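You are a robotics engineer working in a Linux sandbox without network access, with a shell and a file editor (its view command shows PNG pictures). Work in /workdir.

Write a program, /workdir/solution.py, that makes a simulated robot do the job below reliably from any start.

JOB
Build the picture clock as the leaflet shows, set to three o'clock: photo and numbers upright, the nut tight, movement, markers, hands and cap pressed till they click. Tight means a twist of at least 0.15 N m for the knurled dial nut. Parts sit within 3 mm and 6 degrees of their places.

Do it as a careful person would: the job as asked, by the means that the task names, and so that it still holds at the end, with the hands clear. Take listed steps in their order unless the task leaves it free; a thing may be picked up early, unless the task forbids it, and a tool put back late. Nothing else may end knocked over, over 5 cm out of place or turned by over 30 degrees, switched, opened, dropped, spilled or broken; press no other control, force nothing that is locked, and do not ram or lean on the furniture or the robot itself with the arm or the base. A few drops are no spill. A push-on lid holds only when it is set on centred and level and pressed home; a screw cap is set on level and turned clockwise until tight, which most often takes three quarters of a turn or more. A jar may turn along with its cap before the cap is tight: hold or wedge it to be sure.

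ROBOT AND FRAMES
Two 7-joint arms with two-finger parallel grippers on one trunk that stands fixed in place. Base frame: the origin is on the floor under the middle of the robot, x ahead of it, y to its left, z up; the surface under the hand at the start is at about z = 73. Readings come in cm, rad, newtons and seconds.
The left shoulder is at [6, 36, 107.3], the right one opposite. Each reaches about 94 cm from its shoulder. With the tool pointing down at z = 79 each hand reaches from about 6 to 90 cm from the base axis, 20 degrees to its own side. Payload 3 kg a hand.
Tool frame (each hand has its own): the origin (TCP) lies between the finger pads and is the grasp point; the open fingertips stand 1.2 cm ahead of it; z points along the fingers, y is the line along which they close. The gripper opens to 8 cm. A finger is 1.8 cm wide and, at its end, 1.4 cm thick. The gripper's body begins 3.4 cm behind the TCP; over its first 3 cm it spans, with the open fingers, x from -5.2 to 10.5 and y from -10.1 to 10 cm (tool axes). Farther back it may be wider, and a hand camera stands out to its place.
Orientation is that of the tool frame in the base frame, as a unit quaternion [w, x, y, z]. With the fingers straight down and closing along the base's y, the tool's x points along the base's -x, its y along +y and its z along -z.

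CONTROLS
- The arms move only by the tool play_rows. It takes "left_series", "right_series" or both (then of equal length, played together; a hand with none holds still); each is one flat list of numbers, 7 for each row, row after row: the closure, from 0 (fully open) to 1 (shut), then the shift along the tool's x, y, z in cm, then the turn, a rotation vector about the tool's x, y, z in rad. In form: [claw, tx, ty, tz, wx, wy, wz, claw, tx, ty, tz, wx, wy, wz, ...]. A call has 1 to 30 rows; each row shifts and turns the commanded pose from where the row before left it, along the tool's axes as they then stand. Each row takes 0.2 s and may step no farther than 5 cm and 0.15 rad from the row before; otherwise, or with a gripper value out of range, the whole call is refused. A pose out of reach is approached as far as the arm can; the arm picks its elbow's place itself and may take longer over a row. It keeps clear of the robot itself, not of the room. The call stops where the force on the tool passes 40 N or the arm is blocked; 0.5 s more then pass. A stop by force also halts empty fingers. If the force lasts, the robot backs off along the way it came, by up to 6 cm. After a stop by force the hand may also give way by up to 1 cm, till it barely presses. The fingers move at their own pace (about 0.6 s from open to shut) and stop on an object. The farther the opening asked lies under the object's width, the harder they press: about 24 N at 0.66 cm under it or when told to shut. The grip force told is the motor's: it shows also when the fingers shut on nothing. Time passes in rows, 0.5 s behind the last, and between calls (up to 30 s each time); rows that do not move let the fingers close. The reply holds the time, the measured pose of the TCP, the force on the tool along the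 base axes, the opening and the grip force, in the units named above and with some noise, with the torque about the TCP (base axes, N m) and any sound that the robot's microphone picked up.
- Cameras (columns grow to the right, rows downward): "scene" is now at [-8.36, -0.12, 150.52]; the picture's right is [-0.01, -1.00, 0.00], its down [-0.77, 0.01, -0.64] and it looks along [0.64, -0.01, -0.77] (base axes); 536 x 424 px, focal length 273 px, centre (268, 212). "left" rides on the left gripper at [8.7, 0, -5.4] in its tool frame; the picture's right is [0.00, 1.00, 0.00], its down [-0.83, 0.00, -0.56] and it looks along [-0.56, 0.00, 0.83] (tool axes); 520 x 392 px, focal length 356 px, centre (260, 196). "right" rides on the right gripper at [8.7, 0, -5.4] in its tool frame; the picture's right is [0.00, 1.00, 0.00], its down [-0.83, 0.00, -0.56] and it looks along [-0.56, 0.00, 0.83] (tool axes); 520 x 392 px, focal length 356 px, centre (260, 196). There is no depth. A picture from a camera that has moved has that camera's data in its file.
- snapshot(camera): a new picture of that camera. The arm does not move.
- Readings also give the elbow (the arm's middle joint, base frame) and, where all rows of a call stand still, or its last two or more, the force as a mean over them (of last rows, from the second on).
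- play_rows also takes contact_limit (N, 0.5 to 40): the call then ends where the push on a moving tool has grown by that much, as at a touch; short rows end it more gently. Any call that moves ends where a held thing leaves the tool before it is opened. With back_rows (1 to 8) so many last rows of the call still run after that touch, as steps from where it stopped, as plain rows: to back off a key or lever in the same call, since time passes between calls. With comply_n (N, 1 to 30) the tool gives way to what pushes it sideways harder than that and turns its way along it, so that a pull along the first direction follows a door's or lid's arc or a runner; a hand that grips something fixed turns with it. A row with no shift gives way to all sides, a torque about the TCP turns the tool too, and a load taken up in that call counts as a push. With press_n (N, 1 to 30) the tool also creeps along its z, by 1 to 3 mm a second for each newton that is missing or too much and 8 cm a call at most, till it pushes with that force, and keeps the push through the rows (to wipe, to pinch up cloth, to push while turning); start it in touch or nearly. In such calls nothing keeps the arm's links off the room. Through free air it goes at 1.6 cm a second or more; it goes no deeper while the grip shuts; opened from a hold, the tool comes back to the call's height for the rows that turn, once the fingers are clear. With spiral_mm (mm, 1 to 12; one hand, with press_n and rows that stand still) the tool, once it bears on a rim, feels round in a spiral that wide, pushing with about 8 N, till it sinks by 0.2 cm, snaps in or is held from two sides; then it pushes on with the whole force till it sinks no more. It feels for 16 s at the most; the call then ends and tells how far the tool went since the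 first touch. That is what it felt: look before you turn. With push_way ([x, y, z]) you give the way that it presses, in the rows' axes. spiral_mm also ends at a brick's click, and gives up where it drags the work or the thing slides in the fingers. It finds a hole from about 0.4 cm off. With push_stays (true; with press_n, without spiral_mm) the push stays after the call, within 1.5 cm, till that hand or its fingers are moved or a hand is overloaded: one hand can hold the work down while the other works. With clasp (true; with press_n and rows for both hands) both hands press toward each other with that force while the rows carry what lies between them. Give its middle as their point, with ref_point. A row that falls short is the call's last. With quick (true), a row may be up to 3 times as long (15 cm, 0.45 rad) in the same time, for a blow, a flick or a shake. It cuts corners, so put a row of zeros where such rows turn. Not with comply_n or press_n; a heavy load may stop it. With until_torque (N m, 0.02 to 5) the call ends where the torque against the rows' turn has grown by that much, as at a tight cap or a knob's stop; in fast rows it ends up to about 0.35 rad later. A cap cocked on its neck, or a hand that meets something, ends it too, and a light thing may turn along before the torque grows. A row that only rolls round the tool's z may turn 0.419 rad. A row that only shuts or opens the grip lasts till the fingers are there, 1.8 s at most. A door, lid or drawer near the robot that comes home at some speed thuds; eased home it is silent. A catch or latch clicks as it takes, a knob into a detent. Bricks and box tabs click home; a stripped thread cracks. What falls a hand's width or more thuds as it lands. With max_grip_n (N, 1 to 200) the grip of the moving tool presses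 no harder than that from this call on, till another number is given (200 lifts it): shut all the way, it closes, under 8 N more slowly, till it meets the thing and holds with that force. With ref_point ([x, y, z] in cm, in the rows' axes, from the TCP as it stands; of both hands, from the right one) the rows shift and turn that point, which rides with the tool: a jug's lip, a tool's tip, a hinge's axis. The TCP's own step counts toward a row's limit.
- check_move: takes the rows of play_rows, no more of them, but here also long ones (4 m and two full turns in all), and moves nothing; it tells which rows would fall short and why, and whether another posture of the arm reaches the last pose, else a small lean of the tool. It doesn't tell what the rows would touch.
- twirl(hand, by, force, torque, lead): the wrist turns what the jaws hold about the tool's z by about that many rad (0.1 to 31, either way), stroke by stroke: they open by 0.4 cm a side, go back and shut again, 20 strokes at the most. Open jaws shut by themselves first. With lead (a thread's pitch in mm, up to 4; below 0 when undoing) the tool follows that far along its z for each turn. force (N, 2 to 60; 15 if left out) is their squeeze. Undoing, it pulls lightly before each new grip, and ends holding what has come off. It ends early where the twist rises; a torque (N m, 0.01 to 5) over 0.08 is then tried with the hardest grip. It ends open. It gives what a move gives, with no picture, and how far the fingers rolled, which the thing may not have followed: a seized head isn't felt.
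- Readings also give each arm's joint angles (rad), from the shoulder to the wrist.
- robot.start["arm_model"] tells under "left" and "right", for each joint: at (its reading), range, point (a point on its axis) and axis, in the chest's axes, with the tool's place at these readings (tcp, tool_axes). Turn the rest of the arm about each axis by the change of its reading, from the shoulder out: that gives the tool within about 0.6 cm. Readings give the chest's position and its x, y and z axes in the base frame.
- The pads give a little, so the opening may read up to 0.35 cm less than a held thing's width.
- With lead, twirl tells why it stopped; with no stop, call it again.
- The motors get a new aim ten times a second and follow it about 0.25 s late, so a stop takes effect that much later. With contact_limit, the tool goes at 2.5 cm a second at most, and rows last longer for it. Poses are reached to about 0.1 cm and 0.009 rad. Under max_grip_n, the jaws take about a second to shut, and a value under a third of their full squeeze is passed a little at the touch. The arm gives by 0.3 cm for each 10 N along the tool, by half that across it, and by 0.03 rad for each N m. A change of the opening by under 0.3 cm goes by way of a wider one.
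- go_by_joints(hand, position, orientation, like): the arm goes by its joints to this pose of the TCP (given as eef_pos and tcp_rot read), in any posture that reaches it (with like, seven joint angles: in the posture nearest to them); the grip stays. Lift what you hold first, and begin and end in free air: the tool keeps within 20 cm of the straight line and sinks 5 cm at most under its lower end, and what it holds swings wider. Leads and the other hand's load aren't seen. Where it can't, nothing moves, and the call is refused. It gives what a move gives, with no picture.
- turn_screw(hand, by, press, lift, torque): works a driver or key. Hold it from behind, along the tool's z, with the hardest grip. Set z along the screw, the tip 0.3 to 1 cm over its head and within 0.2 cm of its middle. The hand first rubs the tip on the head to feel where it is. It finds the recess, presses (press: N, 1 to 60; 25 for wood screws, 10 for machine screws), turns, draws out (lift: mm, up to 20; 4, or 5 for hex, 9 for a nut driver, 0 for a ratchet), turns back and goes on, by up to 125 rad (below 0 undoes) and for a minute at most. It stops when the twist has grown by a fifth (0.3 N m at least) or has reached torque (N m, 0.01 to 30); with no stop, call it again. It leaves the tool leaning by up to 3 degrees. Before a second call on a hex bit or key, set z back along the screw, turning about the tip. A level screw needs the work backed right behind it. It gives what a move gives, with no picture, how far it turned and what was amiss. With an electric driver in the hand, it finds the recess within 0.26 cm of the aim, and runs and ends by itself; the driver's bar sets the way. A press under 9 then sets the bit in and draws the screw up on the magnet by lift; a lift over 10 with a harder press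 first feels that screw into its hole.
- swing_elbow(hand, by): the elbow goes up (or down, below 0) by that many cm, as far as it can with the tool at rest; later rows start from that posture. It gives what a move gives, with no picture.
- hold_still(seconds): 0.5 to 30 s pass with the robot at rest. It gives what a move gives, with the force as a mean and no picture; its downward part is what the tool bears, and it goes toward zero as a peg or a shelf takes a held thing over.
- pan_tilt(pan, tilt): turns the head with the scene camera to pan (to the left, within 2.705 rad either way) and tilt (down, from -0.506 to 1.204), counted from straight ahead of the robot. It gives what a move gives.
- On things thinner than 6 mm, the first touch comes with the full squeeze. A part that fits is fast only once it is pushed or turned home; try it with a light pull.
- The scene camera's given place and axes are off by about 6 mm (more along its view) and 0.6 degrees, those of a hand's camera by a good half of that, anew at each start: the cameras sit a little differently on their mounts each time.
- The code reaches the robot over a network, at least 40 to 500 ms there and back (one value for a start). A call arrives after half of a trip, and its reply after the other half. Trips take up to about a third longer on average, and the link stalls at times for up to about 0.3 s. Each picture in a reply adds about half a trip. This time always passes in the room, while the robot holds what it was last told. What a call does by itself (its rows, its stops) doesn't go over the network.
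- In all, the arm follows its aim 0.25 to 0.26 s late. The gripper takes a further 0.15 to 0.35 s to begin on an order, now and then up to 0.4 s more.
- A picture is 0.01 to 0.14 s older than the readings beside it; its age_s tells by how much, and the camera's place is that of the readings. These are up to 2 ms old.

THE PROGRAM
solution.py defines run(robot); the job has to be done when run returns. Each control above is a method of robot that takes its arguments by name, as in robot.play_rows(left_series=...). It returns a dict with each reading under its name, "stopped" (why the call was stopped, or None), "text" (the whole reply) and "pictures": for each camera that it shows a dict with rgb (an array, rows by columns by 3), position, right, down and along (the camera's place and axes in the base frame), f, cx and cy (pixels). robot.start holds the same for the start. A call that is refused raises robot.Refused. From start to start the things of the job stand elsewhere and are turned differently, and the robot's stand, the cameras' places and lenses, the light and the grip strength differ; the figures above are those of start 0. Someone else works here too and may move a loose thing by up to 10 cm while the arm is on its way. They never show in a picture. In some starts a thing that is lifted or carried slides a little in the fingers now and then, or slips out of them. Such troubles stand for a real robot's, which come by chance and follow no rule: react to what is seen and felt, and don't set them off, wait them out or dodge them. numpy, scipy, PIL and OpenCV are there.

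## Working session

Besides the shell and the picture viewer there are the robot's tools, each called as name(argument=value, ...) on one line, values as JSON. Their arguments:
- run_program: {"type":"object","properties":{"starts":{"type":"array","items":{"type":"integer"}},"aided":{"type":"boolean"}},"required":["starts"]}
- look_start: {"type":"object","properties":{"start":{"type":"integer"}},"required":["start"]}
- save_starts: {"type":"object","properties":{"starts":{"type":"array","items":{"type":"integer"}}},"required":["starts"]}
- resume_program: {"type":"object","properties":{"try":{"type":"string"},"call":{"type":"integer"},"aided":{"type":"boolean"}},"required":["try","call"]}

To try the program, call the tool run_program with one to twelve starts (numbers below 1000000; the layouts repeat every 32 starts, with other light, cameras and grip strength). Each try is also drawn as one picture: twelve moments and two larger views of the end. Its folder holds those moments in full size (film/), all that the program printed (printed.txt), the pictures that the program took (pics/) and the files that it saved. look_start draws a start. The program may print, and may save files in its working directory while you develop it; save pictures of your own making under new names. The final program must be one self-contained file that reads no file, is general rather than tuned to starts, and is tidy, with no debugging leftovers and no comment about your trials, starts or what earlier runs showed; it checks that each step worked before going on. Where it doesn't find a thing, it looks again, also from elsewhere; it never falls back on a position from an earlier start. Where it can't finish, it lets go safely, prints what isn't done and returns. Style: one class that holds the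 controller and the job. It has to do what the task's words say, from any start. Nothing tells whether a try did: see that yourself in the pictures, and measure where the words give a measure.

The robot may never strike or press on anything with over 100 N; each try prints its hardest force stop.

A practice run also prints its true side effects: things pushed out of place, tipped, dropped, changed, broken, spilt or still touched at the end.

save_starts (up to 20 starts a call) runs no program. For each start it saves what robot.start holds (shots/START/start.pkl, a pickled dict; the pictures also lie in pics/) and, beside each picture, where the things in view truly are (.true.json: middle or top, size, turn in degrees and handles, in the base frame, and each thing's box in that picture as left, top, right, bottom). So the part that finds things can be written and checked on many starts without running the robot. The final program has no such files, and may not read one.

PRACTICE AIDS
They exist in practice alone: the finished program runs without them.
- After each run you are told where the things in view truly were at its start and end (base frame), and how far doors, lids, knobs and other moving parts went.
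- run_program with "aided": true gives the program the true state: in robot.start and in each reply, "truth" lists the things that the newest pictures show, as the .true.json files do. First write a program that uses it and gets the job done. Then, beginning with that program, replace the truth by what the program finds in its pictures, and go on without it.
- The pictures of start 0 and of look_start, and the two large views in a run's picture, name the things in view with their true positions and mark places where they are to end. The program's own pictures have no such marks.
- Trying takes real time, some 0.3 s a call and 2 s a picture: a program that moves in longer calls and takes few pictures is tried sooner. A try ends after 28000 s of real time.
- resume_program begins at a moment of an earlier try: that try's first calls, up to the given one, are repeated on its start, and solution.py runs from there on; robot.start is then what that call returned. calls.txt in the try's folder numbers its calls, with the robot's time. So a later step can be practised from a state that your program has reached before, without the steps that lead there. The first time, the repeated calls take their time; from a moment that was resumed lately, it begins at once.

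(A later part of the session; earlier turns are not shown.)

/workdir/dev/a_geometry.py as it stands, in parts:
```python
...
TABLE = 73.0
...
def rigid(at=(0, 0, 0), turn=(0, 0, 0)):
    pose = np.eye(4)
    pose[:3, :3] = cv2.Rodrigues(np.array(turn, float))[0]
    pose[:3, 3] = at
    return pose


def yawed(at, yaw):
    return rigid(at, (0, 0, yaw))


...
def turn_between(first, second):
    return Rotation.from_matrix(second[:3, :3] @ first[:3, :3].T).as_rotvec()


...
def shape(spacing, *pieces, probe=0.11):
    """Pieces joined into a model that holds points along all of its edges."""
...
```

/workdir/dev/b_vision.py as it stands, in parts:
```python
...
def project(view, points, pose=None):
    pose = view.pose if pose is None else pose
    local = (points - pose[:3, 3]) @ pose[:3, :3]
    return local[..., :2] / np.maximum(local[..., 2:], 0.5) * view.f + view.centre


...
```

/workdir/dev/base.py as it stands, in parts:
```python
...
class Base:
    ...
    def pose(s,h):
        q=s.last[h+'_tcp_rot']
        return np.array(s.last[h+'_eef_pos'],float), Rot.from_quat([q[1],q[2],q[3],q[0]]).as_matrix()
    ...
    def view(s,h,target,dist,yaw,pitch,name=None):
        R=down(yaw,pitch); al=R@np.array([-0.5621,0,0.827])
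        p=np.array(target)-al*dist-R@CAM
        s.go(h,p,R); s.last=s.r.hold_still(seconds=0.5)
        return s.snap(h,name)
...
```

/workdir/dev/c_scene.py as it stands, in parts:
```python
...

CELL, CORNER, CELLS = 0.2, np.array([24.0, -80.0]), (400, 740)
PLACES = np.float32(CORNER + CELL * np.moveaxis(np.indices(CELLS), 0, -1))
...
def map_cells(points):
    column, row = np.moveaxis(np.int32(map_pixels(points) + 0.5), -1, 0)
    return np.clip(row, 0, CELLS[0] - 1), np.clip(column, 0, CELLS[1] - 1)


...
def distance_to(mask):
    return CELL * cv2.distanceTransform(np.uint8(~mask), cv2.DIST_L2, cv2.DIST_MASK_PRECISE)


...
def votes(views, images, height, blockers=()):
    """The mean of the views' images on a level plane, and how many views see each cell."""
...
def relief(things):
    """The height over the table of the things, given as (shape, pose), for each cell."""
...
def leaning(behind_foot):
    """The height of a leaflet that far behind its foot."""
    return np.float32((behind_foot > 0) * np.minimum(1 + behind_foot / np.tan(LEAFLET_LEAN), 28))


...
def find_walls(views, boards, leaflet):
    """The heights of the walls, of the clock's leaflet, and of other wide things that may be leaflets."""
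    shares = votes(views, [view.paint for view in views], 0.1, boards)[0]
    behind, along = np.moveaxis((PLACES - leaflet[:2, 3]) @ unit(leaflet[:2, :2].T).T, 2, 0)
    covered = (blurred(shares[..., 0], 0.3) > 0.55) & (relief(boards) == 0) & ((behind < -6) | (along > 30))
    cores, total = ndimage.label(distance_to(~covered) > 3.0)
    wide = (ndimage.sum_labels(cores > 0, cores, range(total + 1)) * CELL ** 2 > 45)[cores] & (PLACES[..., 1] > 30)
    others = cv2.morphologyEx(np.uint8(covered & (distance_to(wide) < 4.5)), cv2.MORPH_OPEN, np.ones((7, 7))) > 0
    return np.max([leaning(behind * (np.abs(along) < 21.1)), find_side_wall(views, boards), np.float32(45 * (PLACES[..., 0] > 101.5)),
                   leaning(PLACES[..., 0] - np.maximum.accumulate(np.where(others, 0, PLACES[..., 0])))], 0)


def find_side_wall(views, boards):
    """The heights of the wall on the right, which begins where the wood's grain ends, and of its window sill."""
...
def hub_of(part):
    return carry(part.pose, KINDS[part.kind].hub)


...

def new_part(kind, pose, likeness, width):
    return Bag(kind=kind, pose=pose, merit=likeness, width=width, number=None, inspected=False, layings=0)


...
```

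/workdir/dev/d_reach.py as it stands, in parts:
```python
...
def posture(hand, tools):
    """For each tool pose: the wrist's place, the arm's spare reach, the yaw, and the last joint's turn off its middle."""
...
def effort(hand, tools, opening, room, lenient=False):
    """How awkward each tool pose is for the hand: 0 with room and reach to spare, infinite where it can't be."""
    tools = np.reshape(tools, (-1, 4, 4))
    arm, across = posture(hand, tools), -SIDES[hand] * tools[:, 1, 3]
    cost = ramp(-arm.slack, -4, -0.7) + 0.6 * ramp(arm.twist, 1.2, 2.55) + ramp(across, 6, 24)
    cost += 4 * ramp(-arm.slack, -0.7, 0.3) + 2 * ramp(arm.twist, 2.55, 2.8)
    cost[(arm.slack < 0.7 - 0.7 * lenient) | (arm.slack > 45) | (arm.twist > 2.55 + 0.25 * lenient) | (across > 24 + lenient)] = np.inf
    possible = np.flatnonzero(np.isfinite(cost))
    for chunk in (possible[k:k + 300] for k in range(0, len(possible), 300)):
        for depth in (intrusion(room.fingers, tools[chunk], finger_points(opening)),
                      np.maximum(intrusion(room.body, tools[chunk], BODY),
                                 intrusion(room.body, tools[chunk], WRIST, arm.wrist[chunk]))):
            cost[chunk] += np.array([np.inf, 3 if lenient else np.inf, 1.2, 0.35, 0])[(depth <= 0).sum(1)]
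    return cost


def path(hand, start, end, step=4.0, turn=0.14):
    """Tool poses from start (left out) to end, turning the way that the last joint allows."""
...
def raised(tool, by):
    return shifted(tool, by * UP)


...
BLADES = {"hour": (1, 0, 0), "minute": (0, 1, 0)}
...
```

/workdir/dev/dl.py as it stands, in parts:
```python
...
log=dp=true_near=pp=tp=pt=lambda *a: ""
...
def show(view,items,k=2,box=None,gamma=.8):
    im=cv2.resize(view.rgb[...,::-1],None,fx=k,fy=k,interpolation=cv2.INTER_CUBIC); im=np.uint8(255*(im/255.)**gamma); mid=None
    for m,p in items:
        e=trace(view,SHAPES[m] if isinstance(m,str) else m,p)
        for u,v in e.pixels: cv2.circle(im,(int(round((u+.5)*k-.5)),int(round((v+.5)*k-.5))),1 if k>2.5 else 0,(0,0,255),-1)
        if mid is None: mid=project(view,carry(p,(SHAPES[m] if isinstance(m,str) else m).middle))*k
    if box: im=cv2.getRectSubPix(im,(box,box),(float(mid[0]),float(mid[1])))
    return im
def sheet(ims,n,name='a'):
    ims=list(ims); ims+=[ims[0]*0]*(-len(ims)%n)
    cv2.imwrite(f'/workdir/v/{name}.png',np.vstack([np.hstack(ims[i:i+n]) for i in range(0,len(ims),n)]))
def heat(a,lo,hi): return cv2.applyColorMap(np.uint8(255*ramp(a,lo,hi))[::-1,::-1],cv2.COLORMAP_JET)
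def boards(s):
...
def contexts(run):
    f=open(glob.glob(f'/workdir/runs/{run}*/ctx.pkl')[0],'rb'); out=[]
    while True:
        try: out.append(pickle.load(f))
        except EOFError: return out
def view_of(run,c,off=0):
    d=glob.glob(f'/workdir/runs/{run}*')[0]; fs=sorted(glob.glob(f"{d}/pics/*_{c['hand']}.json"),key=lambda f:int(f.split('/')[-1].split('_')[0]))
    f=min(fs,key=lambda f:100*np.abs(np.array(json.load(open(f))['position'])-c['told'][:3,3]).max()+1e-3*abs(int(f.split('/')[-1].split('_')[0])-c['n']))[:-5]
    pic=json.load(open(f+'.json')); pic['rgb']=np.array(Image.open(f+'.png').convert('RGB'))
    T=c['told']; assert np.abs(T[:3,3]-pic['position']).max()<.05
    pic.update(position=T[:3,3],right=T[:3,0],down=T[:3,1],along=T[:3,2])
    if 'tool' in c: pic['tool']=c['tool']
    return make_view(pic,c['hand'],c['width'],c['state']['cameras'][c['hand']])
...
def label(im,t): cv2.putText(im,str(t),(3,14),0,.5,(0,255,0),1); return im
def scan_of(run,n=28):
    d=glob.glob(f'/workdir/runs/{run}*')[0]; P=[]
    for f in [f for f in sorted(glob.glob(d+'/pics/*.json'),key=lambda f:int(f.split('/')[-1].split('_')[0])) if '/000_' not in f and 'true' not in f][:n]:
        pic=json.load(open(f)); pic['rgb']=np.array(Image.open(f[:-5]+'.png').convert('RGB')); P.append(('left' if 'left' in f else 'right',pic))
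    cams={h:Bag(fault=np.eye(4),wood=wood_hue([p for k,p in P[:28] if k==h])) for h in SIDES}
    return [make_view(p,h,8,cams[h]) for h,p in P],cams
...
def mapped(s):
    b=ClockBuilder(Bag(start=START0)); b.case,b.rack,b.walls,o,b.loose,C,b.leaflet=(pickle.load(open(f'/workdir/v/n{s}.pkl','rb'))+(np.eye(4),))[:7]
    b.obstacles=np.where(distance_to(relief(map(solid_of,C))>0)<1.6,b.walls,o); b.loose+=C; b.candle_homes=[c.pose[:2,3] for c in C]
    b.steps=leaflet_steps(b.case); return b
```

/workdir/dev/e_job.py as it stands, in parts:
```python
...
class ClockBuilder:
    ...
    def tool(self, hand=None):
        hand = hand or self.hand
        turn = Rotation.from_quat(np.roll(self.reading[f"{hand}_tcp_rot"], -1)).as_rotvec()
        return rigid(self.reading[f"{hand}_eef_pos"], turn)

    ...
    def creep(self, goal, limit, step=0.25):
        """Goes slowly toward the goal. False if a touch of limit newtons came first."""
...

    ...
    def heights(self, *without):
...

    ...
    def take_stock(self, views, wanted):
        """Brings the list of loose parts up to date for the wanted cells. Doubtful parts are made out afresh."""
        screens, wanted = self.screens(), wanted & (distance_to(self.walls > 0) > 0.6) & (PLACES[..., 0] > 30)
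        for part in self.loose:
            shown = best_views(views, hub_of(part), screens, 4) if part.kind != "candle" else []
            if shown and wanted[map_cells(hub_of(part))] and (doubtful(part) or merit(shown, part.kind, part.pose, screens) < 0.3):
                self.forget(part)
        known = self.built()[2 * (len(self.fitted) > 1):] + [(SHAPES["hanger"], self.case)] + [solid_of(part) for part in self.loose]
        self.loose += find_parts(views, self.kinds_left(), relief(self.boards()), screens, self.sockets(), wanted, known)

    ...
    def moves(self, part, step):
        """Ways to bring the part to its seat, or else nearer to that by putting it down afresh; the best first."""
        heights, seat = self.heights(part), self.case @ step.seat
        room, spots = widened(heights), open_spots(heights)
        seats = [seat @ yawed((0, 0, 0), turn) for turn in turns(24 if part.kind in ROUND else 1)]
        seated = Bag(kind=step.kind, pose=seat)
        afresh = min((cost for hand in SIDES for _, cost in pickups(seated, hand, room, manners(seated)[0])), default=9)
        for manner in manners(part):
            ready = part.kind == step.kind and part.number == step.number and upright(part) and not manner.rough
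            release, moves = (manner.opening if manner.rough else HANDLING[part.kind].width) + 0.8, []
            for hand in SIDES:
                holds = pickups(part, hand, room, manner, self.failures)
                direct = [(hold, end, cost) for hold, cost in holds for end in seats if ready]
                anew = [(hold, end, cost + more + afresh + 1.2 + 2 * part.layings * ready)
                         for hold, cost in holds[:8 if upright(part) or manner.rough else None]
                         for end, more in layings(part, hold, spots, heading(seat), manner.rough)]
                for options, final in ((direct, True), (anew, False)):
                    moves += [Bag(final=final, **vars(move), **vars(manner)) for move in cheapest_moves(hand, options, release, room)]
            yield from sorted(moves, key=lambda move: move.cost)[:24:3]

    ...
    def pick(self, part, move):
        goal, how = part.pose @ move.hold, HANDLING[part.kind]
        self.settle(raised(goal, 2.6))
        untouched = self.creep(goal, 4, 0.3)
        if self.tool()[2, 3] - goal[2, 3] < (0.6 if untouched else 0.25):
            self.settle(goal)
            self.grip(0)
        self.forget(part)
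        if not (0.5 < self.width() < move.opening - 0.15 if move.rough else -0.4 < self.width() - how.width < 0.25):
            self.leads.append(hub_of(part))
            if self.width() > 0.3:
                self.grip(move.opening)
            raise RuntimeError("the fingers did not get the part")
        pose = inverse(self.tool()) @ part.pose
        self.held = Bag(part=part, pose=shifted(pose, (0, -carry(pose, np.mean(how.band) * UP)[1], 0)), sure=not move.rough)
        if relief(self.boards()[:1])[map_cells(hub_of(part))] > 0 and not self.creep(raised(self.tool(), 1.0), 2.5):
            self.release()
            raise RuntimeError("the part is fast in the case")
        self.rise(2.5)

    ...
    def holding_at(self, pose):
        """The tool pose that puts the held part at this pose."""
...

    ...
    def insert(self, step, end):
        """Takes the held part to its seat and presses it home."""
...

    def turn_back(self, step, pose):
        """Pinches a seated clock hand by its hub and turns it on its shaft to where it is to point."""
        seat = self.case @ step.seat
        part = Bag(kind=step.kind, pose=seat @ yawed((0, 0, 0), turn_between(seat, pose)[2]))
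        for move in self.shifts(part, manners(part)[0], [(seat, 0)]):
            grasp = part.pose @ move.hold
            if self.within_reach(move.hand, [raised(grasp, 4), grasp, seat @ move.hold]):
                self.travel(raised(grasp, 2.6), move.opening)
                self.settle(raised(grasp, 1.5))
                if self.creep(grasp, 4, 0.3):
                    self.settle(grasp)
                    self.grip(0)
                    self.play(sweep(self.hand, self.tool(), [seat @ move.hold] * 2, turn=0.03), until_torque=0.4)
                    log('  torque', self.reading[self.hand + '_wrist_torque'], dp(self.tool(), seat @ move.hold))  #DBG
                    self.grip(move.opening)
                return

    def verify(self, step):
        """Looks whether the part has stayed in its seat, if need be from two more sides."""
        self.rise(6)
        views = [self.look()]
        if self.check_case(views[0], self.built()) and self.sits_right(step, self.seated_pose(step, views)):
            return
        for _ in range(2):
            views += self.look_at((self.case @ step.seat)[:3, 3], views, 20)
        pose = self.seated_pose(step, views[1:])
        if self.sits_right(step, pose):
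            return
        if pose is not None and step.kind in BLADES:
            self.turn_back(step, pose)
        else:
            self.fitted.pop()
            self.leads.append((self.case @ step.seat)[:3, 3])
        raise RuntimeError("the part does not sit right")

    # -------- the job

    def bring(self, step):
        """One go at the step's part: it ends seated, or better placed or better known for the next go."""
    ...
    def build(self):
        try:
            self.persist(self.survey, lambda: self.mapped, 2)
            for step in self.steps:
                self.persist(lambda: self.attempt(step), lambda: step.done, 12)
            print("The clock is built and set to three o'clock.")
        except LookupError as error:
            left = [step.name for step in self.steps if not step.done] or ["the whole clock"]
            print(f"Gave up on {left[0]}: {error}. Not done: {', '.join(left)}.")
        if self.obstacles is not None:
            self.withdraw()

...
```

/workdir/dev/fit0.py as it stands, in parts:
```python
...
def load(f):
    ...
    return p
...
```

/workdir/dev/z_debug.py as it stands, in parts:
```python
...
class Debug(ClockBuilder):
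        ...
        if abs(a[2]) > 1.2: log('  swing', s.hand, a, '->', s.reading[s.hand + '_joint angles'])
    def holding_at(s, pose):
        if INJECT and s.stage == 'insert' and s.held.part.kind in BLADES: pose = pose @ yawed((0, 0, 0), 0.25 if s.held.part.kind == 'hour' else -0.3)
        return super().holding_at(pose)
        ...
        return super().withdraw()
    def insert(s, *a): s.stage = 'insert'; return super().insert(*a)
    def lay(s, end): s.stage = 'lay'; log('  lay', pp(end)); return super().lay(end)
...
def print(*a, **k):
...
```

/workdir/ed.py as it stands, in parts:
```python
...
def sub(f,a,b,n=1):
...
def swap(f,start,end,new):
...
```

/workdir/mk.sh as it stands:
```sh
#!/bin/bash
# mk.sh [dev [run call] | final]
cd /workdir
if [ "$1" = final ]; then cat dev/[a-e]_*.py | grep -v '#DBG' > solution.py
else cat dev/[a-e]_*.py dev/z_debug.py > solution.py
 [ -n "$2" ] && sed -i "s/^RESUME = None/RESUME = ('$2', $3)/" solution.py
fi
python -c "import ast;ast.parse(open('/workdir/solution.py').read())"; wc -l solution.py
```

```bash
cd /workdir; cat > dev/q49.py <<'E'
exec(open('/workdir/dev/dl.py').read())
run='032_start144'; ims=[]
for c in contexts(run):
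    if 129<=c['n']<=148:
        v=view_of(run,c); im=show(v,[('nut',rigid((28.5,-38.8,73)))],1.2,None,.8)
        for x in (22,24,26,30):
            for y in np.arange(-60,0,1.0):
                u=project(v,np.array([x,y,73.0]))*1.2; cv2.circle(im,(int(u[0]),int(u[1])),1,(0,255,0) if x!=30 else (255,0,0),-1)
        ims.append(label(im,c['n']))
ims.append(cv2.resize(cv2.imread(f'runs/{run}/pics/000_scene.png'),ims[0].shape[1::-1]) if os.path.exists(f'runs/{run}/pics/000_scene.png') else ims[0]*0)
sheet(ims,3)
E
timeout 200 python dev/q49.py; grep -n "^ 1[23][0-9] " runs/032_start144/log.txt | cut -c1-200
```

```text
53: 120    190     play_rows {'contact_limit': 3} pos [58.74, -23.19, 79.33] F [0.3, -0.1, 0.9] w 3.31 stopped in row 14 (right hand): the force on the tool changed by as much as was asked; the comman
54: 121    197     play_rows {'press_n': 10, 'spiral_mm': 2.5} pos [58.86, -23.41, 77.05] F [-0.3, 0.9, 1.1] w 3.31 stopped in row 3 (right hand): it sank and bears again, or is held from two sides; t
55: 121    197   home True [0.12 0.27 2.26 h-0.0 l1.2] seat [0.00 0.00 2.30 h0.0 l0.0]
56: 124    200   case [58.89 -23.31 73.00 h-91.3 l0.0] d[0.   0.02 0.  ] r[ 0 agr 0.88
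57: 124    200   verify photo d[-0.   -0.01  0.03] r[-0.09 -0.12 -0.16] 0.81 TRUE lake photo dial [58.9, -23.4, 76.0] y-91.0 t0
58: 124    200 STEP nut real 253 cpu 60
59: 125    200   choose nut[33.88 -32.47 73.00 h-0.4 l0.0] m0.58 right    final cost 1.7 open 3.8 [33.68 -32.47 74.64 y-0 p20] -> [58.99 -23.48 78.34 y119 p20]
60: 128    208     play_rows {'contact_limit': 5} pos [33.69, -32.51, 77.32] F [-0.6, 0.1, -0.1] w 3.79 
61: 129    208   inspect True nut[33.88 -32.51 73.00 h-0.4 l0.0] m0.84 d[ 0.   -0.04  0.  ] r[0. 0. 0.] TRUE knurled dial nut [34.0, -32.6, 73.4] y24.0 t0
62: 133    214     play_rows {'contact_limit': 4} pos [33.65, -32.58, 74.63] F [-0.8, -0.9, 0.0] w 3.79 
63: 137    218 !! Setback: the fingers did not get the part
64: 137    218 FREE
65: 138    220 STEP nut real 280 cpu 62
66: 138    220   search [ 33.88 -32.51  73.4 ]
```

View /workdir/v/a.png

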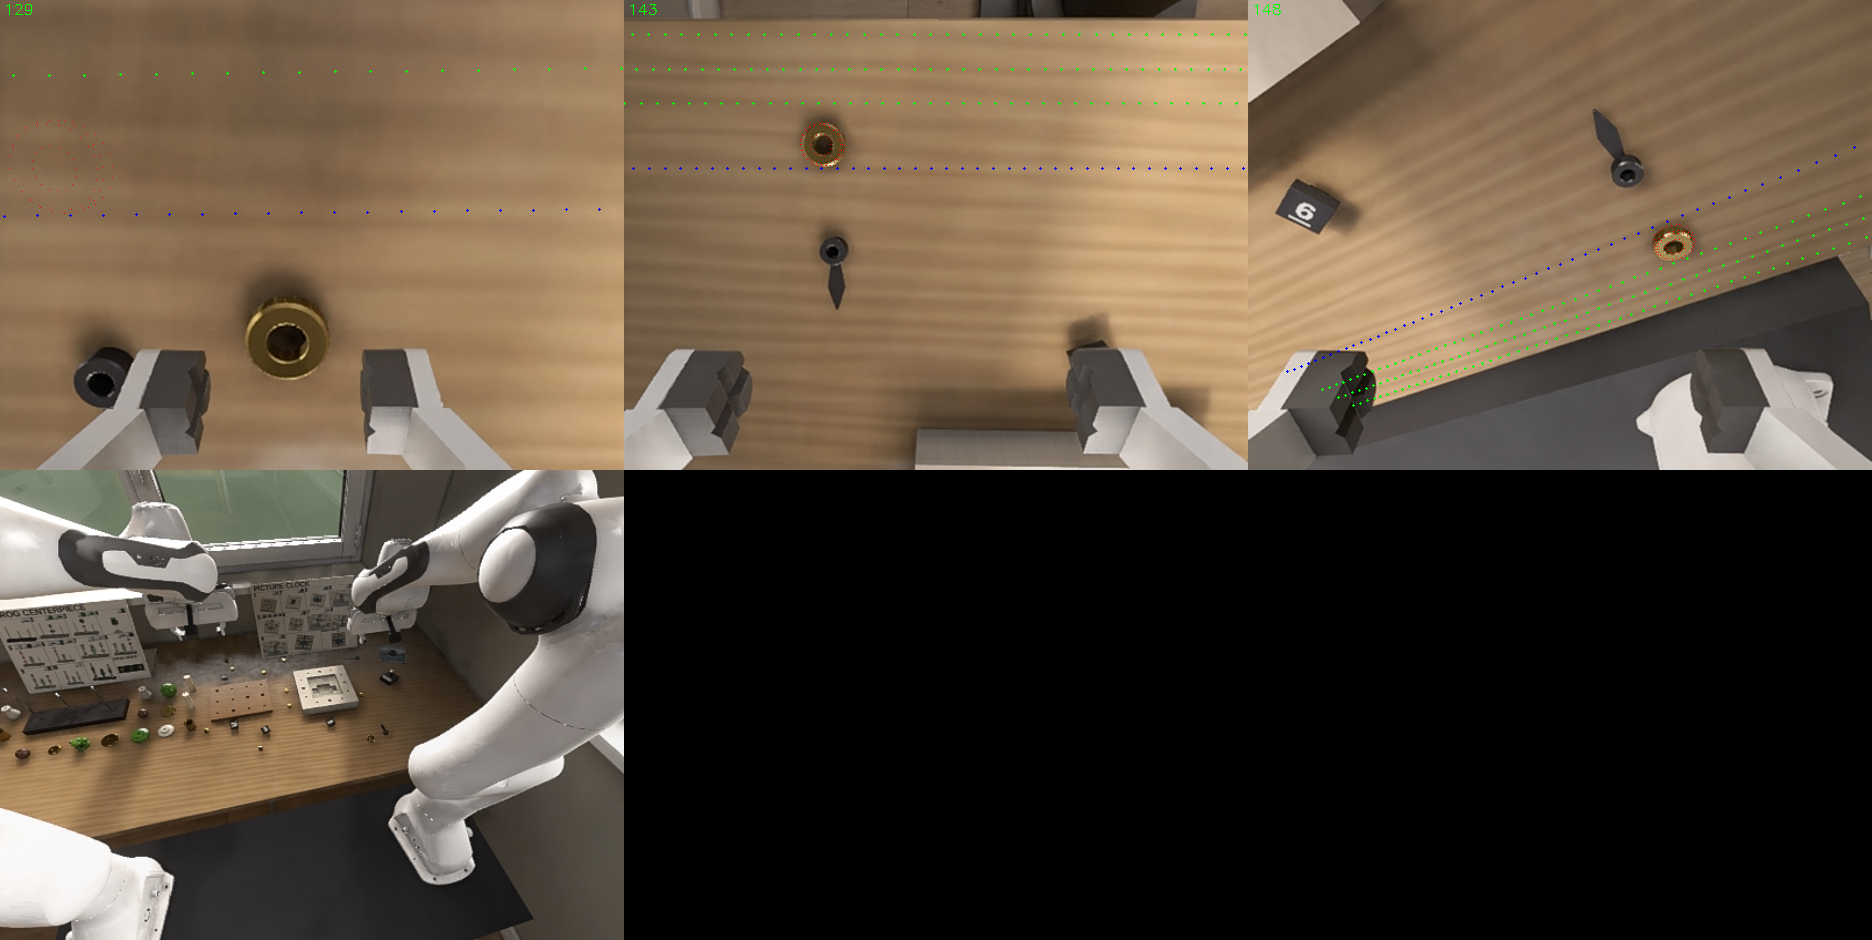

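```bash
cd /workdir; cat > dev/q50.py <<'E'
exec(open('/workdir/dev/dl.py').read())
CORNER=np.array([10.0,-80.0]); PLACES = np.float32(CORNER + CELL * np.moveaxis(np.indices(CELLS), 0, -1))
for run in sys.argv[1:]:
    V,cams=scan_of(run); sh,n=votes(V,[v.paint for v in V],0.0); x=PLACES[:,0,0]; y=PLACES[0,:,1]; out=[]
    for y0 in (-45,-25,0,20):
        k=np.abs(y-y0)<4; a=sh[:,k,0].mean(1); seen=(n[:,k]>0).mean(1)>.5
        out.append((y0,round(float(x[seen][0]),1),round(float(x[(seen&(a<.4))][0]),1)))
    print(run,out)
E
timeout 500 python dev/q50.py $(ls runs | grep "^029\|^032")
```

```text
029_start128 [(-45, 24.0, 24.0), (-25, 17.4, 21.4), (0, 25.4, 25.4), (20, 32.6, 32.6)]
029_start129 [(-45, 24.4, 26.2), (-25, 17.2, 21.6), (0, 25.4, 25.4), (20, 32.8, 32.8)]
029_start130 [(-45, 24.6, 24.6), (-25, 17.2, 25.2), (0, 25.2, 25.2), (20, 32.8, 32.8)]
029_start132 [(-45, 24.2, 24.2), (-25, 17.0, 20.8), (0, 25.2, 25.2), (20, 32.8, 32.8)]
029_start133 [(-45, 24.4, 25.8), (-25, 17.4, 25.6), (0, 25.2, 25.2), (20, 32.8, 32.8)]
029_start137 [(-45, 24.4, 25.4), (-25, 17.0, 26.4), (0, 25.2, 25.2), (20, 32.8, 32.8)]
029_start138 [(-45, 24.4, 24.4), (-25, 17.8, 20.8), (0, 25.8, 25.8), (20, 32.8, 32.8)]
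029_start141 [(-45, 24.2, 25.8), (-25, 17.4, 25.8), (0, 25.4, 25.4), (20, 32.8, 32.8)]
029_start143 [(-45, 24.6, 24.6), (-25, 17.2, 25.6), (0, 25.4, 25.4), (20, 32.8, 32.8)]
029_start145 [(-45, 24.6, 24.6), (-25, 17.2, 21.8), (0, 25.4, 25.4), (20, 32.8, 32.8)]
029_start46 [(-45, 25.0, 25.0), (-25, 17.4, 22.4), (0, 25.4, 25.4), (20, 33.0, 33.0)]
032_start144 [(-45, 24.6, 24.6), (-25, 17.4, 21.6), (0, 25.4, 25.4), (20, 32.8, 32.8)]
032_start146 [(-45, 24.2, 24.2), (-25, 17.2, 20.8), (0, 25.4, 25.4), (20, 32.6, 32.6)]
```

```bash
cd /workdir; python - <<'E'
from ed import *
sub('c','np.array([24.0, -80.0]), (400, 740)','np.array([20.0, -80.0]), (420, 740)')
sub('c','''    """The heights of the walls, of the clock's leaflet, and of other wide things that may be leaflets."""
    shares = votes(views, [view.paint for view in views], 0.1, boards)[0]
''','''    """The heights of the walls, of the clock's leaflet and of other wide things that may be leaflets; a kerb marks the table's front edge."""
    shares, count = votes(views, [view.paint for view in views], 0.1, boards)
    bare = ((shares[..., 0] < 0.4) & (count > 0))[:, np.abs(PLACES[0, :, 1] + 25) < 6].mean(1) > 0.5
    kerb = np.float32(0.01 * (PLACES[..., 0] < PLACES[bare, 0, 0].min(initial=30)))
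''')
sub('c','''    return np.max([leaning(behind * (np.abs(along) < 21.1)), find_side_wall(views, boards), np.float32(45 * (PLACES[..., 0] > 101.5)),
''','''    return np.max([leaning(behind * (np.abs(along) < 21.1)), find_side_wall(views, boards), np.float32(45 * (PLACES[..., 0] > 101.5)), kerb,
''')
sub('e',' & (distance_to(self.walls > 0) > 0.6) & (PLACES[..., 0] > 30)',' & (distance_to(self.walls > 0) > 0.6)')
sub('d','(arm.slack > 45)','(arm.slack > 46 + 3 * lenient)')
# pull off instead of turning
swap('e','    def turn_back(self, step, pose):','    def verify(self, step):','')
sub('e','''        if pose is not None and step.kind in BLADES:
            self.turn_back(step, pose)
        else:
            self.fitted.pop()
            self.leads.append((self.case @ step.seat)[:3, 3])
        raise''','''        self.fitted.pop()
        if pose is not None and step.kind in BLADES:
            seat = self.case @ step.seat
            self.loose.append(new_part(step.kind, seat @ yawed((0, 0, 0), turn_between(seat, pose)[2]), 1.0, 0.9, clicked=True))
        else:
            self.leads.append((self.case @ step.seat)[:3, 3])
        raise''')
sub('c','''def new_part(kind, pose, likeness, width):
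    return Bag(kind=kind, pose=pose, merit=likeness, width=width, number=None, inspected=False, layings=0)''','''def new_part(kind, pose, likeness, width, clicked=False):
    return Bag(kind=kind, pose=pose, merit=likeness, width=width, clicked=clicked, number=None, inspected=False, layings=0)''')
sub('e','''        if relief(self.boards()[:1])[map_cells(hub_of(part))] > 0 and not self.creep(raised(self.tool(), 1.0), 2.5):
''','''        pull, part.clicked = 25 if part.clicked else 2.5, False
        if relief(self.boards()[:1])[map_cells(hub_of(part))] > 0 and not self.creep(raised(self.tool(), 1.0), pull, 0.1):
''')
sub('e','''                direct = [(hold, end, cost) for hold, cost in holds for end in seats if ready]''','''                direct = [(hold, end, cost) for hold, cost in holds for end in seats
                          if ready and (part.kind not in BLADES or hold[:3, 0] @ BLADES[part.kind] > 0.45)]''')
sub('z',"    def holding_at(s, pose):\n        if INJECT and s.stage == 'insert' and s.held.part.kind in BLADES: pose","    tries = {}\n    def holding_at(s, pose):\n        if INJECT and s.stage == 'insert' and s.held.part.kind in BLADES and s.tries[s.held.part.kind] < 2: pose")
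sub('z',"def insert(s, *a): s.stage = 'insert';","def insert(s, *a): s.stage = 'insert'; s.tries[a[0].kind] = s.tries.get(a[0].kind, 0) + 1;")
E
sed -i 's/^    b.obstacles=np.where(distance_to(relief(map(solid_of,C))/    b.walls,o=(np.pad(a,((CELLS[0]-len(a),0),(0,0))) for a in (b.walls,o))\n&/' dev/dl.py
cat > dev/q51.py <<'E'
exec(open('/workdir/dev/dl.py').read())
def tp(p): return f'[{p[0,3]:.2f} {p[1,3]:.2f} {p[2,3]:.2f} y{np.degrees(np.arctan2(-p[0,1],p[1,1])):.0f} p{np.degrees(np.arcsin(p[2,0])):.0f}]'
b=mapped(44); b.loose=[]; b.fitted=b.steps[:2]
for kind,step in (('nut',2),('tile',3),('hour',15)):
  for at in [(28.5,-38.8),(24,-36),(24,-25),(24,-10),(24,10),(24,25),(26,-48)]:
    p=new_part(kind,yawed((*at,TABLE),0.3),.8,1); p.number=b.steps[step].number; b.loose=[p]; t=time.time()
    m=next(b.moves(p,b.steps[step]),None)
    print(kind,at,m and (m.hand,m.final,round(m.cost,1),m.lenient,tp(p.pose@m.hold),posture(m.hand,(p.pose@m.hold)[None]).slack),f'{time.time()-t:.1f}')
E
timeout 500 python dev/q51.py; cat dev/q39.py
```

```text
nut (28.5, -38.8) ('right', True, np.float64(2.4), False, '[28.50 -38.80 74.68 y2 p29]', array([45.086])) 1.8
nut (24, -36) ('right', True, np.float64(4.2), False, '[24.39 -36.09 74.68 y-13 p46]', array([42.476])) 1.8
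nut (24, -25) None 19.4
nut (24, -10) ('right', True, np.float64(0.2), False, '[23.85 -9.86 74.40 y137 p-0]', array([45.996])) 1.9
nut (24, 10) ('right', True, np.float64(0.3), False, '[24.00 10.00 74.40 y62 p-0]', array([29.51])) 2.0
nut (24, 25) ('left', True, np.float64(3.2), False, '[24.15 24.86 74.70 y-43 p37]', array([43.137])) 1.6
nut (26, -48) None 18.5
tile (28.5, -38.8) ('right', False, np.float64(5.6), False, '[28.88 -38.68 75.56 y17 p46]', array([39.046])) 0.3
tile (24, -36) ('right', False, np.float64(6.0), True, '[23.60 -36.02 75.56 y-178 p46]', array([48.336])) 2.2
tile (24, -25) None 19.2
tile (24, -10) ('left', True, np.float64(0.9), False, '[23.88 -9.62 75.28 y-73 p-0]', array([30.139])) 0.4
tile (24, 10) ('right', True, np.float64(0.2), False, '[24.00 10.00 75.28 y107 p-0]', array([29.755])) 0.4
tile (24, 25) ('left', True, np.float64(2.6), False, '[24.06 24.81 75.58 y-73 p37]', array([45.219])) 0.4
tile (26, -48) None 19.9
hour (28.5, -38.8) ('right', True, np.float64(3.3), False, '[28.50 -38.80 74.68 y-178 p-29]', array([45.086])) 2.2
hour (24, -36) ('right', False, np.float64(7.0), False, '[24.39 -36.09 74.68 y-13 p46]', array([42.476])) 2.1
hour (24, -25) None 19.4
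hour (24, -10) ('right', True, np.float64(1.1), False, '[24.14 -9.85 74.40 y-133 p-0]', array([45.846])) 1.9
hour (24, 10) ('right', True, np.float64(0.6), False, '[24.00 10.00 74.40 y-178 p-0]', array([29.51])) 1.9
hour (24, 25) ('left', False, np.float64(5.0), False, '[24.18 24.91 74.70 y-28 p37]', array([43.007])) 1.8
hour (26, -48) None 17.7
exec(open('/workdir/dev/dl.py').read())
np.set_printoptions(legacy='1.25',precision=2)
for run in sys.argv[1:]:
    s=int(run.split('start')[1])
    if run.startswith('016'):
        V,T,cams,case,rack=boards(s); b=ClockBuilder(Bag(start=START0)); b.case,b.rack,b.cameras=case,rack,cams; b.steps=leaflet_steps(case)
    else:
        V,b=scanned(run); f=open(f'/workdir/runs/{run}/truth.pkl','rb'); T={}
        while True:
            try: n,ts=pickle.load(f)
            except EOFError: break
            if n>44: break
            for t in ts: T[(t['name'],tuple(t['centre']))]=t
        T=list(T.values())
    b.leaflet=find_leaflet(V,b.boards()); b.walls=find_walls(V,b.boards(),b.leaflet); columns=find_columns(V,b.boards())
    C=list(find_candles(V,find_obstacles(columns,b.boards(),[],b.walls),b.boards())); b.loose=list(C)
    b.take_stock(V,relief(b.boards()[:1])==0); b.obstacles=find_obstacles(columns,b.boards(),b.loose,b.walls)
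    b.loose=[p for p in b.loose if p.kind!='candle']; print('  hands',[(p.kind,round(p.merit,2)) for p in b.loose if p.kind in BLADES],'blind',np.round(blind_spots(V,b.screens(),b.walls)).tolist())
    for p in b.loose: p.views=0
    print(run,s%32,'candles',[(c.pose[:2,3],round(c.merit,2)) for c in C]); judge(b.loose,T); sys.stdout.flush()
    pickle.dump((b.case,b.rack,b.walls,b.obstacles,b.loose,C,b.leaflet),open(f'/workdir/v/n{s}.pkl','wb'))
```

```bash
cd /workdir; (timeout 560 python dev/q39.py 029_start130 029_start133 029_start137 029_start141 029_start143 > v/o1.txt 2>&1 &  timeout 560 python dev/q39.py 029_start129 029_start132 029_start138 032_start144 032_start146 > v/o2.txt 2>&1; wait); cut -c1-220 v/o1.txt v/o2.txt
cat > dev/q52.py <<'E'
exec(open('/workdir/dev/dl.py').read())
ims=[]
for s in sys.argv[1:]:
    b=mapped(int(s)); h=b.heights(); ims.append(label(heat(np.where(h>0,np.log(h+1)+.7,0),0,4.5),s))
sheet(ims,2)
E
python dev/q52.py 130 133 137 141 144 146
```

```text
  hands [('minute', 0.76), ('hour', 0.67)] blind [[79.0, -4.0], [33.0, 44.0], [33.0, 25.0], [32.0, 8.0]]
029_start130 2 candles [(array([66.  , 39.47]), 0.56), (array([74.98, 39.44]), 0.51)]
   BAD cap [73.4, -18.4, 73.6] 0 -> stud 180 0.13 0 0.58 0 
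   extra []
   good 17 [0.49 0.53 0.55 0.61] err 0.15
  hands [('hour', 0.71), ('minute', 0.78)] blind [[33.0, -8.0], [32.0, 35.0], [32.0, 14.0], [74.0, 18.0]]
029_start133 5 candles [(array([65.94, 34.49]), 0.67), (array([74.92, 34.5 ]), 0.56)]
   extra []
   good 18 [0.62 0.64 0.64 0.67] err 0.14
  hands [('hour', 0.59), ('minute', 0.7)] blind [[79.0, -14.0], [34.0, -59.0], [32.0, 19.0], [32.0, 41.0]]
029_start137 9 candles [(array([65.99, 29.53]), 0.61), (array([74.96, 29.51]), 0.54)]
   extra []
   good 18 [0.59 0.64 0.65 0.67] err 0.13
  hands [('hour', 0.64), ('minute', 0.64)] blind [[34.0, -62.0], [74.0, -67.0], [91.0, -67.0], [79.0, -19.0]]
029_start141 13 candles [(array([66.04, 24.46]), 0.55), (array([75.01, 24.46]), 0.55)]
   extra []
   good 18 [0.5  0.51 0.54 0.55] err 0.18
  hands [('hour', 0.74), ('minute', 0.66)] blind [[35.0, -62.0], [75.0, -69.0], [80.0, -24.0], [92.0, -68.0]]
029_start143 15 candles [(array([66.05, 19.47]), 0.54), (array([74.99, 19.47]), 0.42)]
   extra []
   good 18 [0.63 0.66 0.66 0.66] err 0.14
  hands [('minute', 0.63), ('hour', 0.66)] blind [[81.0, -13.0], [34.0, -59.0], [91.0, -64.0], [93.0, -39.0]]
029_start129 1 candles [(array([66.04, 29.48]), 0.6), (array([75.04, 29.46]), 0.56)]
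   BAD cap [88.6, -48.4, 73.6] 0 -> cap 90 0.38 0 0.42 0 
   extra [('movement', 0, 24, -49, 0.39)]
   good 17 [0.49 0.49 0.53 0.54] err 0.11
  hands [('minute', 0.66), ('hour', 0.67)] blind [[74.0, -4.0], [33.0, 21.0], [33.0, 41.0], [32.0, -2.0]]
029_start132 4 candles [(array([61.  , 39.47]), 0.64), (array([70.01, 39.5 ]), 0.65)]
   BAD stud [75.8, 38.8, 73.8] 0 -> cap 90 0.05 0 0.54 0 
   extra []
   good 17 [0.61 0.62 0.62 0.63] err 0.15
  hands [('hour', 0.7), ('minute', 0.68)] blind [[74.0, 7.0], [33.0, 44.0], [32.0, -7.0], [32.0, 17.0]]
029_start138 10 candles [(array([60.96, 49.41]), 0.65), (array([69.97, 49.46]), 0.52)]
   MISS tile [84.6, 31.4, 73.8] 0
   extra [('movement', 0, 84, 68, 0.37)]
   good 17 [0.52 0.55 0.55 0.55] err 0.11
  hands [('minute', 0.64), ('hour', 0.69)] blind [[35.0, -62.0], [71.0, -67.0], [91.0, -67.0], [91.0, -48.0]]
032_start144 16 candles [(array([61.04, 24.6 ]), 0.53), (array([70.09, 24.58]), 0.58)]
   extra []
   good 18 [0.47 0.49 0.54 0.55] err 0.18
  hands [('minute', 0.42), ('hour', 0.72), ('hour', 0.39), ('minute', 0.68), ('minute', 0.41)] blind [[72.0, -67.0], [90.0, -67.0], [35.0, -62.0], [91.0, -40.0]]
032_start146 18 candles [(array([60.93, 19.58]), 0.62), (array([69.94, 19.57]), 0.62)]
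   BAD photo [59.1, -44.7, 73.7] 0 -> photo 0 0.34 0 0.75 0 
   extra [('minute', 0, 84, 52, 0.42), ('hour', 0, 84, 64, 0.39), ('minute', 0, 83, 64, 0.41)]
   good 17 [0.61 0.63 0.64 0.65] err 0.15
```

View /workdir/v/a.png

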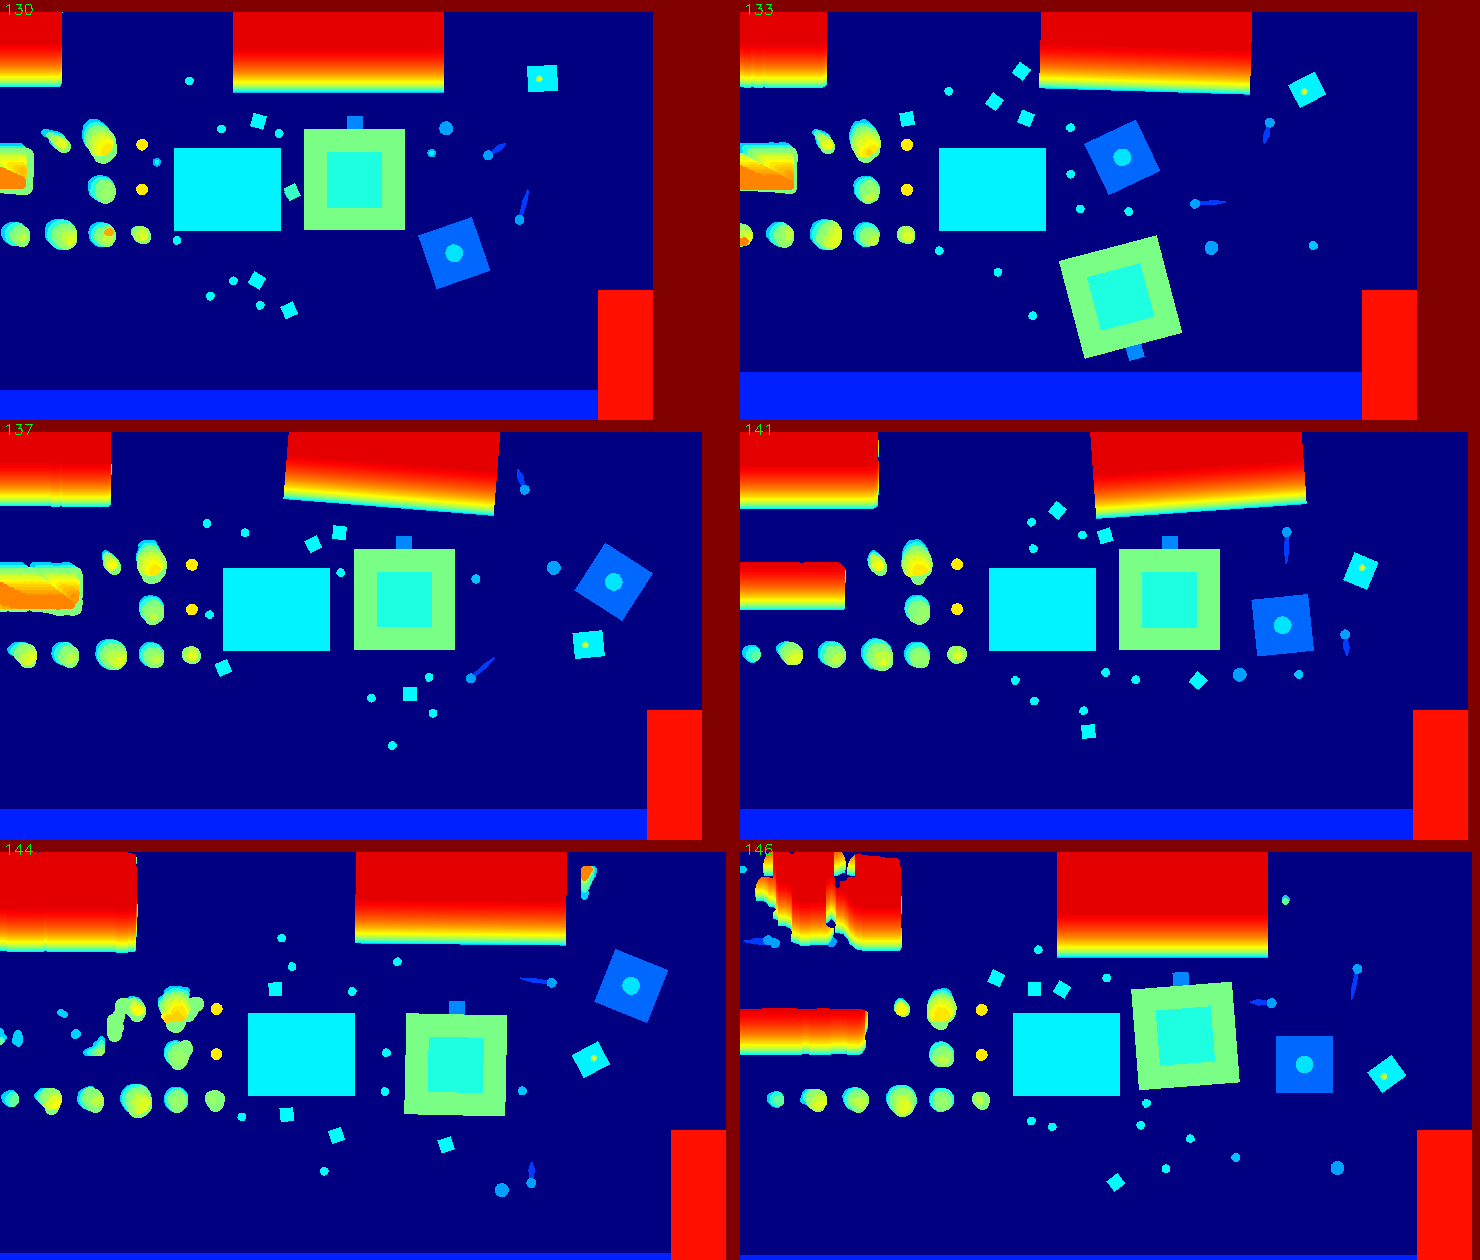

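```bash
cd /workdir; python - <<'E'
from ed import *
sub('c','[:, np.abs(PLACES[0, :, 1] + 25) < 6].mean(1) > 0.5','[:, np.abs(PLACES[0, :, 1] + 18) < 24].mean(1) > 0.15')
E
sed -i 's/lambda: step.done, 12)/lambda: step.done, 4 if INJECT else 12)/' dev/e_job.py; ./mk.sh dev; sed -i 's/lambda: step.done, 4 if INJECT else 12)/lambda: step.done, 12)/' dev/e_job.py; timeout 300 python dev/q39.py 029_start133 >/dev/null; python - <<'E'
import pickle,numpy as np
w=pickle.load(open('/workdir/v/n133.pkl','rb'))[2]; print(20+.2*np.argmax(w[:,400]==0))
E
```

```text
1992 solution.py
24.0
```

run_program(starts=[144,146], aided=true)

```text
start 144: the program ran to its end; ended at 888 s after 420 calls; force stops 1, the hardest at 46 N; side effects: none; picture: runs/033_start144/film.png
truly, at the start (base frame, cm): square clock case middle [60.3, -23.4, 74.8], turned -91.0 degrees; lake photo dial middle [74.8, -58.3, 73.7], turned -112.0 degrees; clock movement middle [60.0, -50.3, 76.1], turned -152.0 degrees; knurled dial nut middle [34.0, -32.6, 73.4], turned 24.0 degrees; number twelve tile middle [49.0, 10.4, 73.8], turned 5.0 degrees; number three tile middle [44.8, 0.5, 73.8], turned -72.0 degrees; number six tile middle [43.0, -21.4, 73.8], turned -162.0 degrees; number nine tile middle [74.0, 12.7, 73.8], turned 2.0 degrees; round hour stud middle [79.5, -11.7, 73.8], turned -13.0 degrees; round hour stud middle [61.4, -9.5, 73.8], turned 127.0 degrees; round hour stud middle [84.1, 11.5, 73.8], turned -173.0 degrees; round hour stud middle [53.6, -9.2, 73.8], turned 94.0 degrees; round hour stud middle [78.4, 9.4, 73.8], turned -128.0 degrees; round hour stud middle [73.5, -2.6, 73.8], turned 116.0 degrees; short hour hand middle [37.0, -38.5,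 73.4], turned -1.0 degrees; long minute hand middle [75.8, -39.9, 73.4], turned -8.0 degrees
truly, at the end (base frame, cm): square clock case middle [58.3, -25.0, 74.8], turned -99.0 degrees; lake photo dial middle [57.1, -24.9, 76.0], turned -99.0 degrees; clock movement middle [56.3, -24.7, 76.7], turned -99.0 degrees; knurled dial nut middle [57.0, -24.8, 77.1], turned 29.0 degrees; number twelve tile middle [49.0, 10.4, 73.8], turned 5.0 degrees; number three tile middle [44.8, 0.5, 73.8], turned -72.0 degrees; number six tile middle [43.0, -21.4, 73.8], turned -162.0 degrees; number nine tile middle [74.0, 12.7, 73.8], turned 2.0 degrees; round hour stud middle [61.4, -9.5, 73.8], turned 127.0 degrees; round hour stud middle [53.6, -9.2, 73.8], turned 94.0 degrees; round hour stud middle [73.5, -2.6, 73.8], turned 116.0 degrees; short hour hand middle [37.0, -38.5, 73.4], turned -1.0 degrees; long minute hand middle [75.8, -39.9, 73.4], turned -8.0 degrees; domed center cap middle [53.8, -36.7, 73.6], turned -84.0 degrees; finial foot middle [52.0, 40.5, 73.9], turned -90.0 degrees; round foot middle [52.0, 32.5, 73.9], turned -90.0 degrees
Gave up on nut: it failed too often. Not done: nut, hour hand, minute hand, cap.

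start 146: the program ran to its end; ended at 782 s after 330 calls; force stops 0; side effects: none; picture: runs/033_start146/film.png
truly, at the start (base frame, cm): square clock case middle [66.1, -21.1, 74.8], turned -86.0 degrees; lake photo dial middle [59.1, -44.7, 73.7], turned 180.0 degrees; clock movement middle [57.1, -61.4, 76.1], turned 36.0 degrees; knurled dial nut middle [38.4, -51.7, 73.4], turned -118.0 degrees; number twelve tile middle [76.3, 16.6, 73.8], turned 66.0 degrees; number three tile middle [74.1, 8.9, 73.8], turned 1.0 degrees; number six tile middle [74.1, 3.5, 73.8], turned -31.0 degrees; number nine tile middle [35.4, -7.3, 73.8], turned 37.0 degrees; round hour stud middle [46.9, -12.2, 73.8], turned -146.0 degrees; round hour stud middle [44.3, -22.2, 73.8], turned -57.0 degrees; round hour stud middle [82.0, 8.2, 73.8], turned 140.0 degrees; round hour stud middle [76.4, -5.5, 73.8], turned -62.0 degrees; round hour stud middle [51.3, -13.4, 73.8], turned -45.0 degrees; short hour hand middle [71.5, -36.8, 73.4], turned 88.0 degrees; long minute hand middle [75.6, -55.1, 73.4], turned 79.0 degrees; short candle middle [61.0, 19.5, 77.4], turned -90.0 degrees
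truly, at the end (base frame, cm): square clock case middle [65.7, -21.4, 74.8], turned -86.0 degrees; lake photo dial middle [64.4, -21.5, 76.0], turned -86.0 degrees; knurled dial nut middle [64.4, -21.5, 77.1], turned -115.0 degrees; number twelve tile middle [76.3, 16.6, 73.8], turned 66.0 degrees; number three tile middle [74.1, 8.9, 73.8], turned 1.0 degrees; number six tile middle [74.1, 3.5, 73.8], turned -31.0 degrees; number nine tile middle [35.4, -7.3, 73.8], turned 37.0 degrees; round hour stud middle [46.9, -12.2, 73.8], turned -146.0 degrees; round hour stud middle [44.3, -22.2, 73.8], turned -57.0 degrees; round hour stud middle [82.0, 8.2, 73.8], turned 140.0 degrees; round hour stud middle [38.3, -17.3, 73.8], turned 145.0 degrees; round hour stud middle [76.4, -5.5, 73.8], turned -62.0 degrees; round hour stud middle [51.3, -13.4, 73.8], turned -45.0 degrees; short hour hand middle [64.6, -23.1, 78.0], turned -85.0 degrees; long minute hand middle [67.1, -21.3, 78.9], turned -86.0 degrees; domed center cap middle [64.4, -21.5, 79.9], turned 37.0 degrees
The clock is built and set to three o'clock.
```

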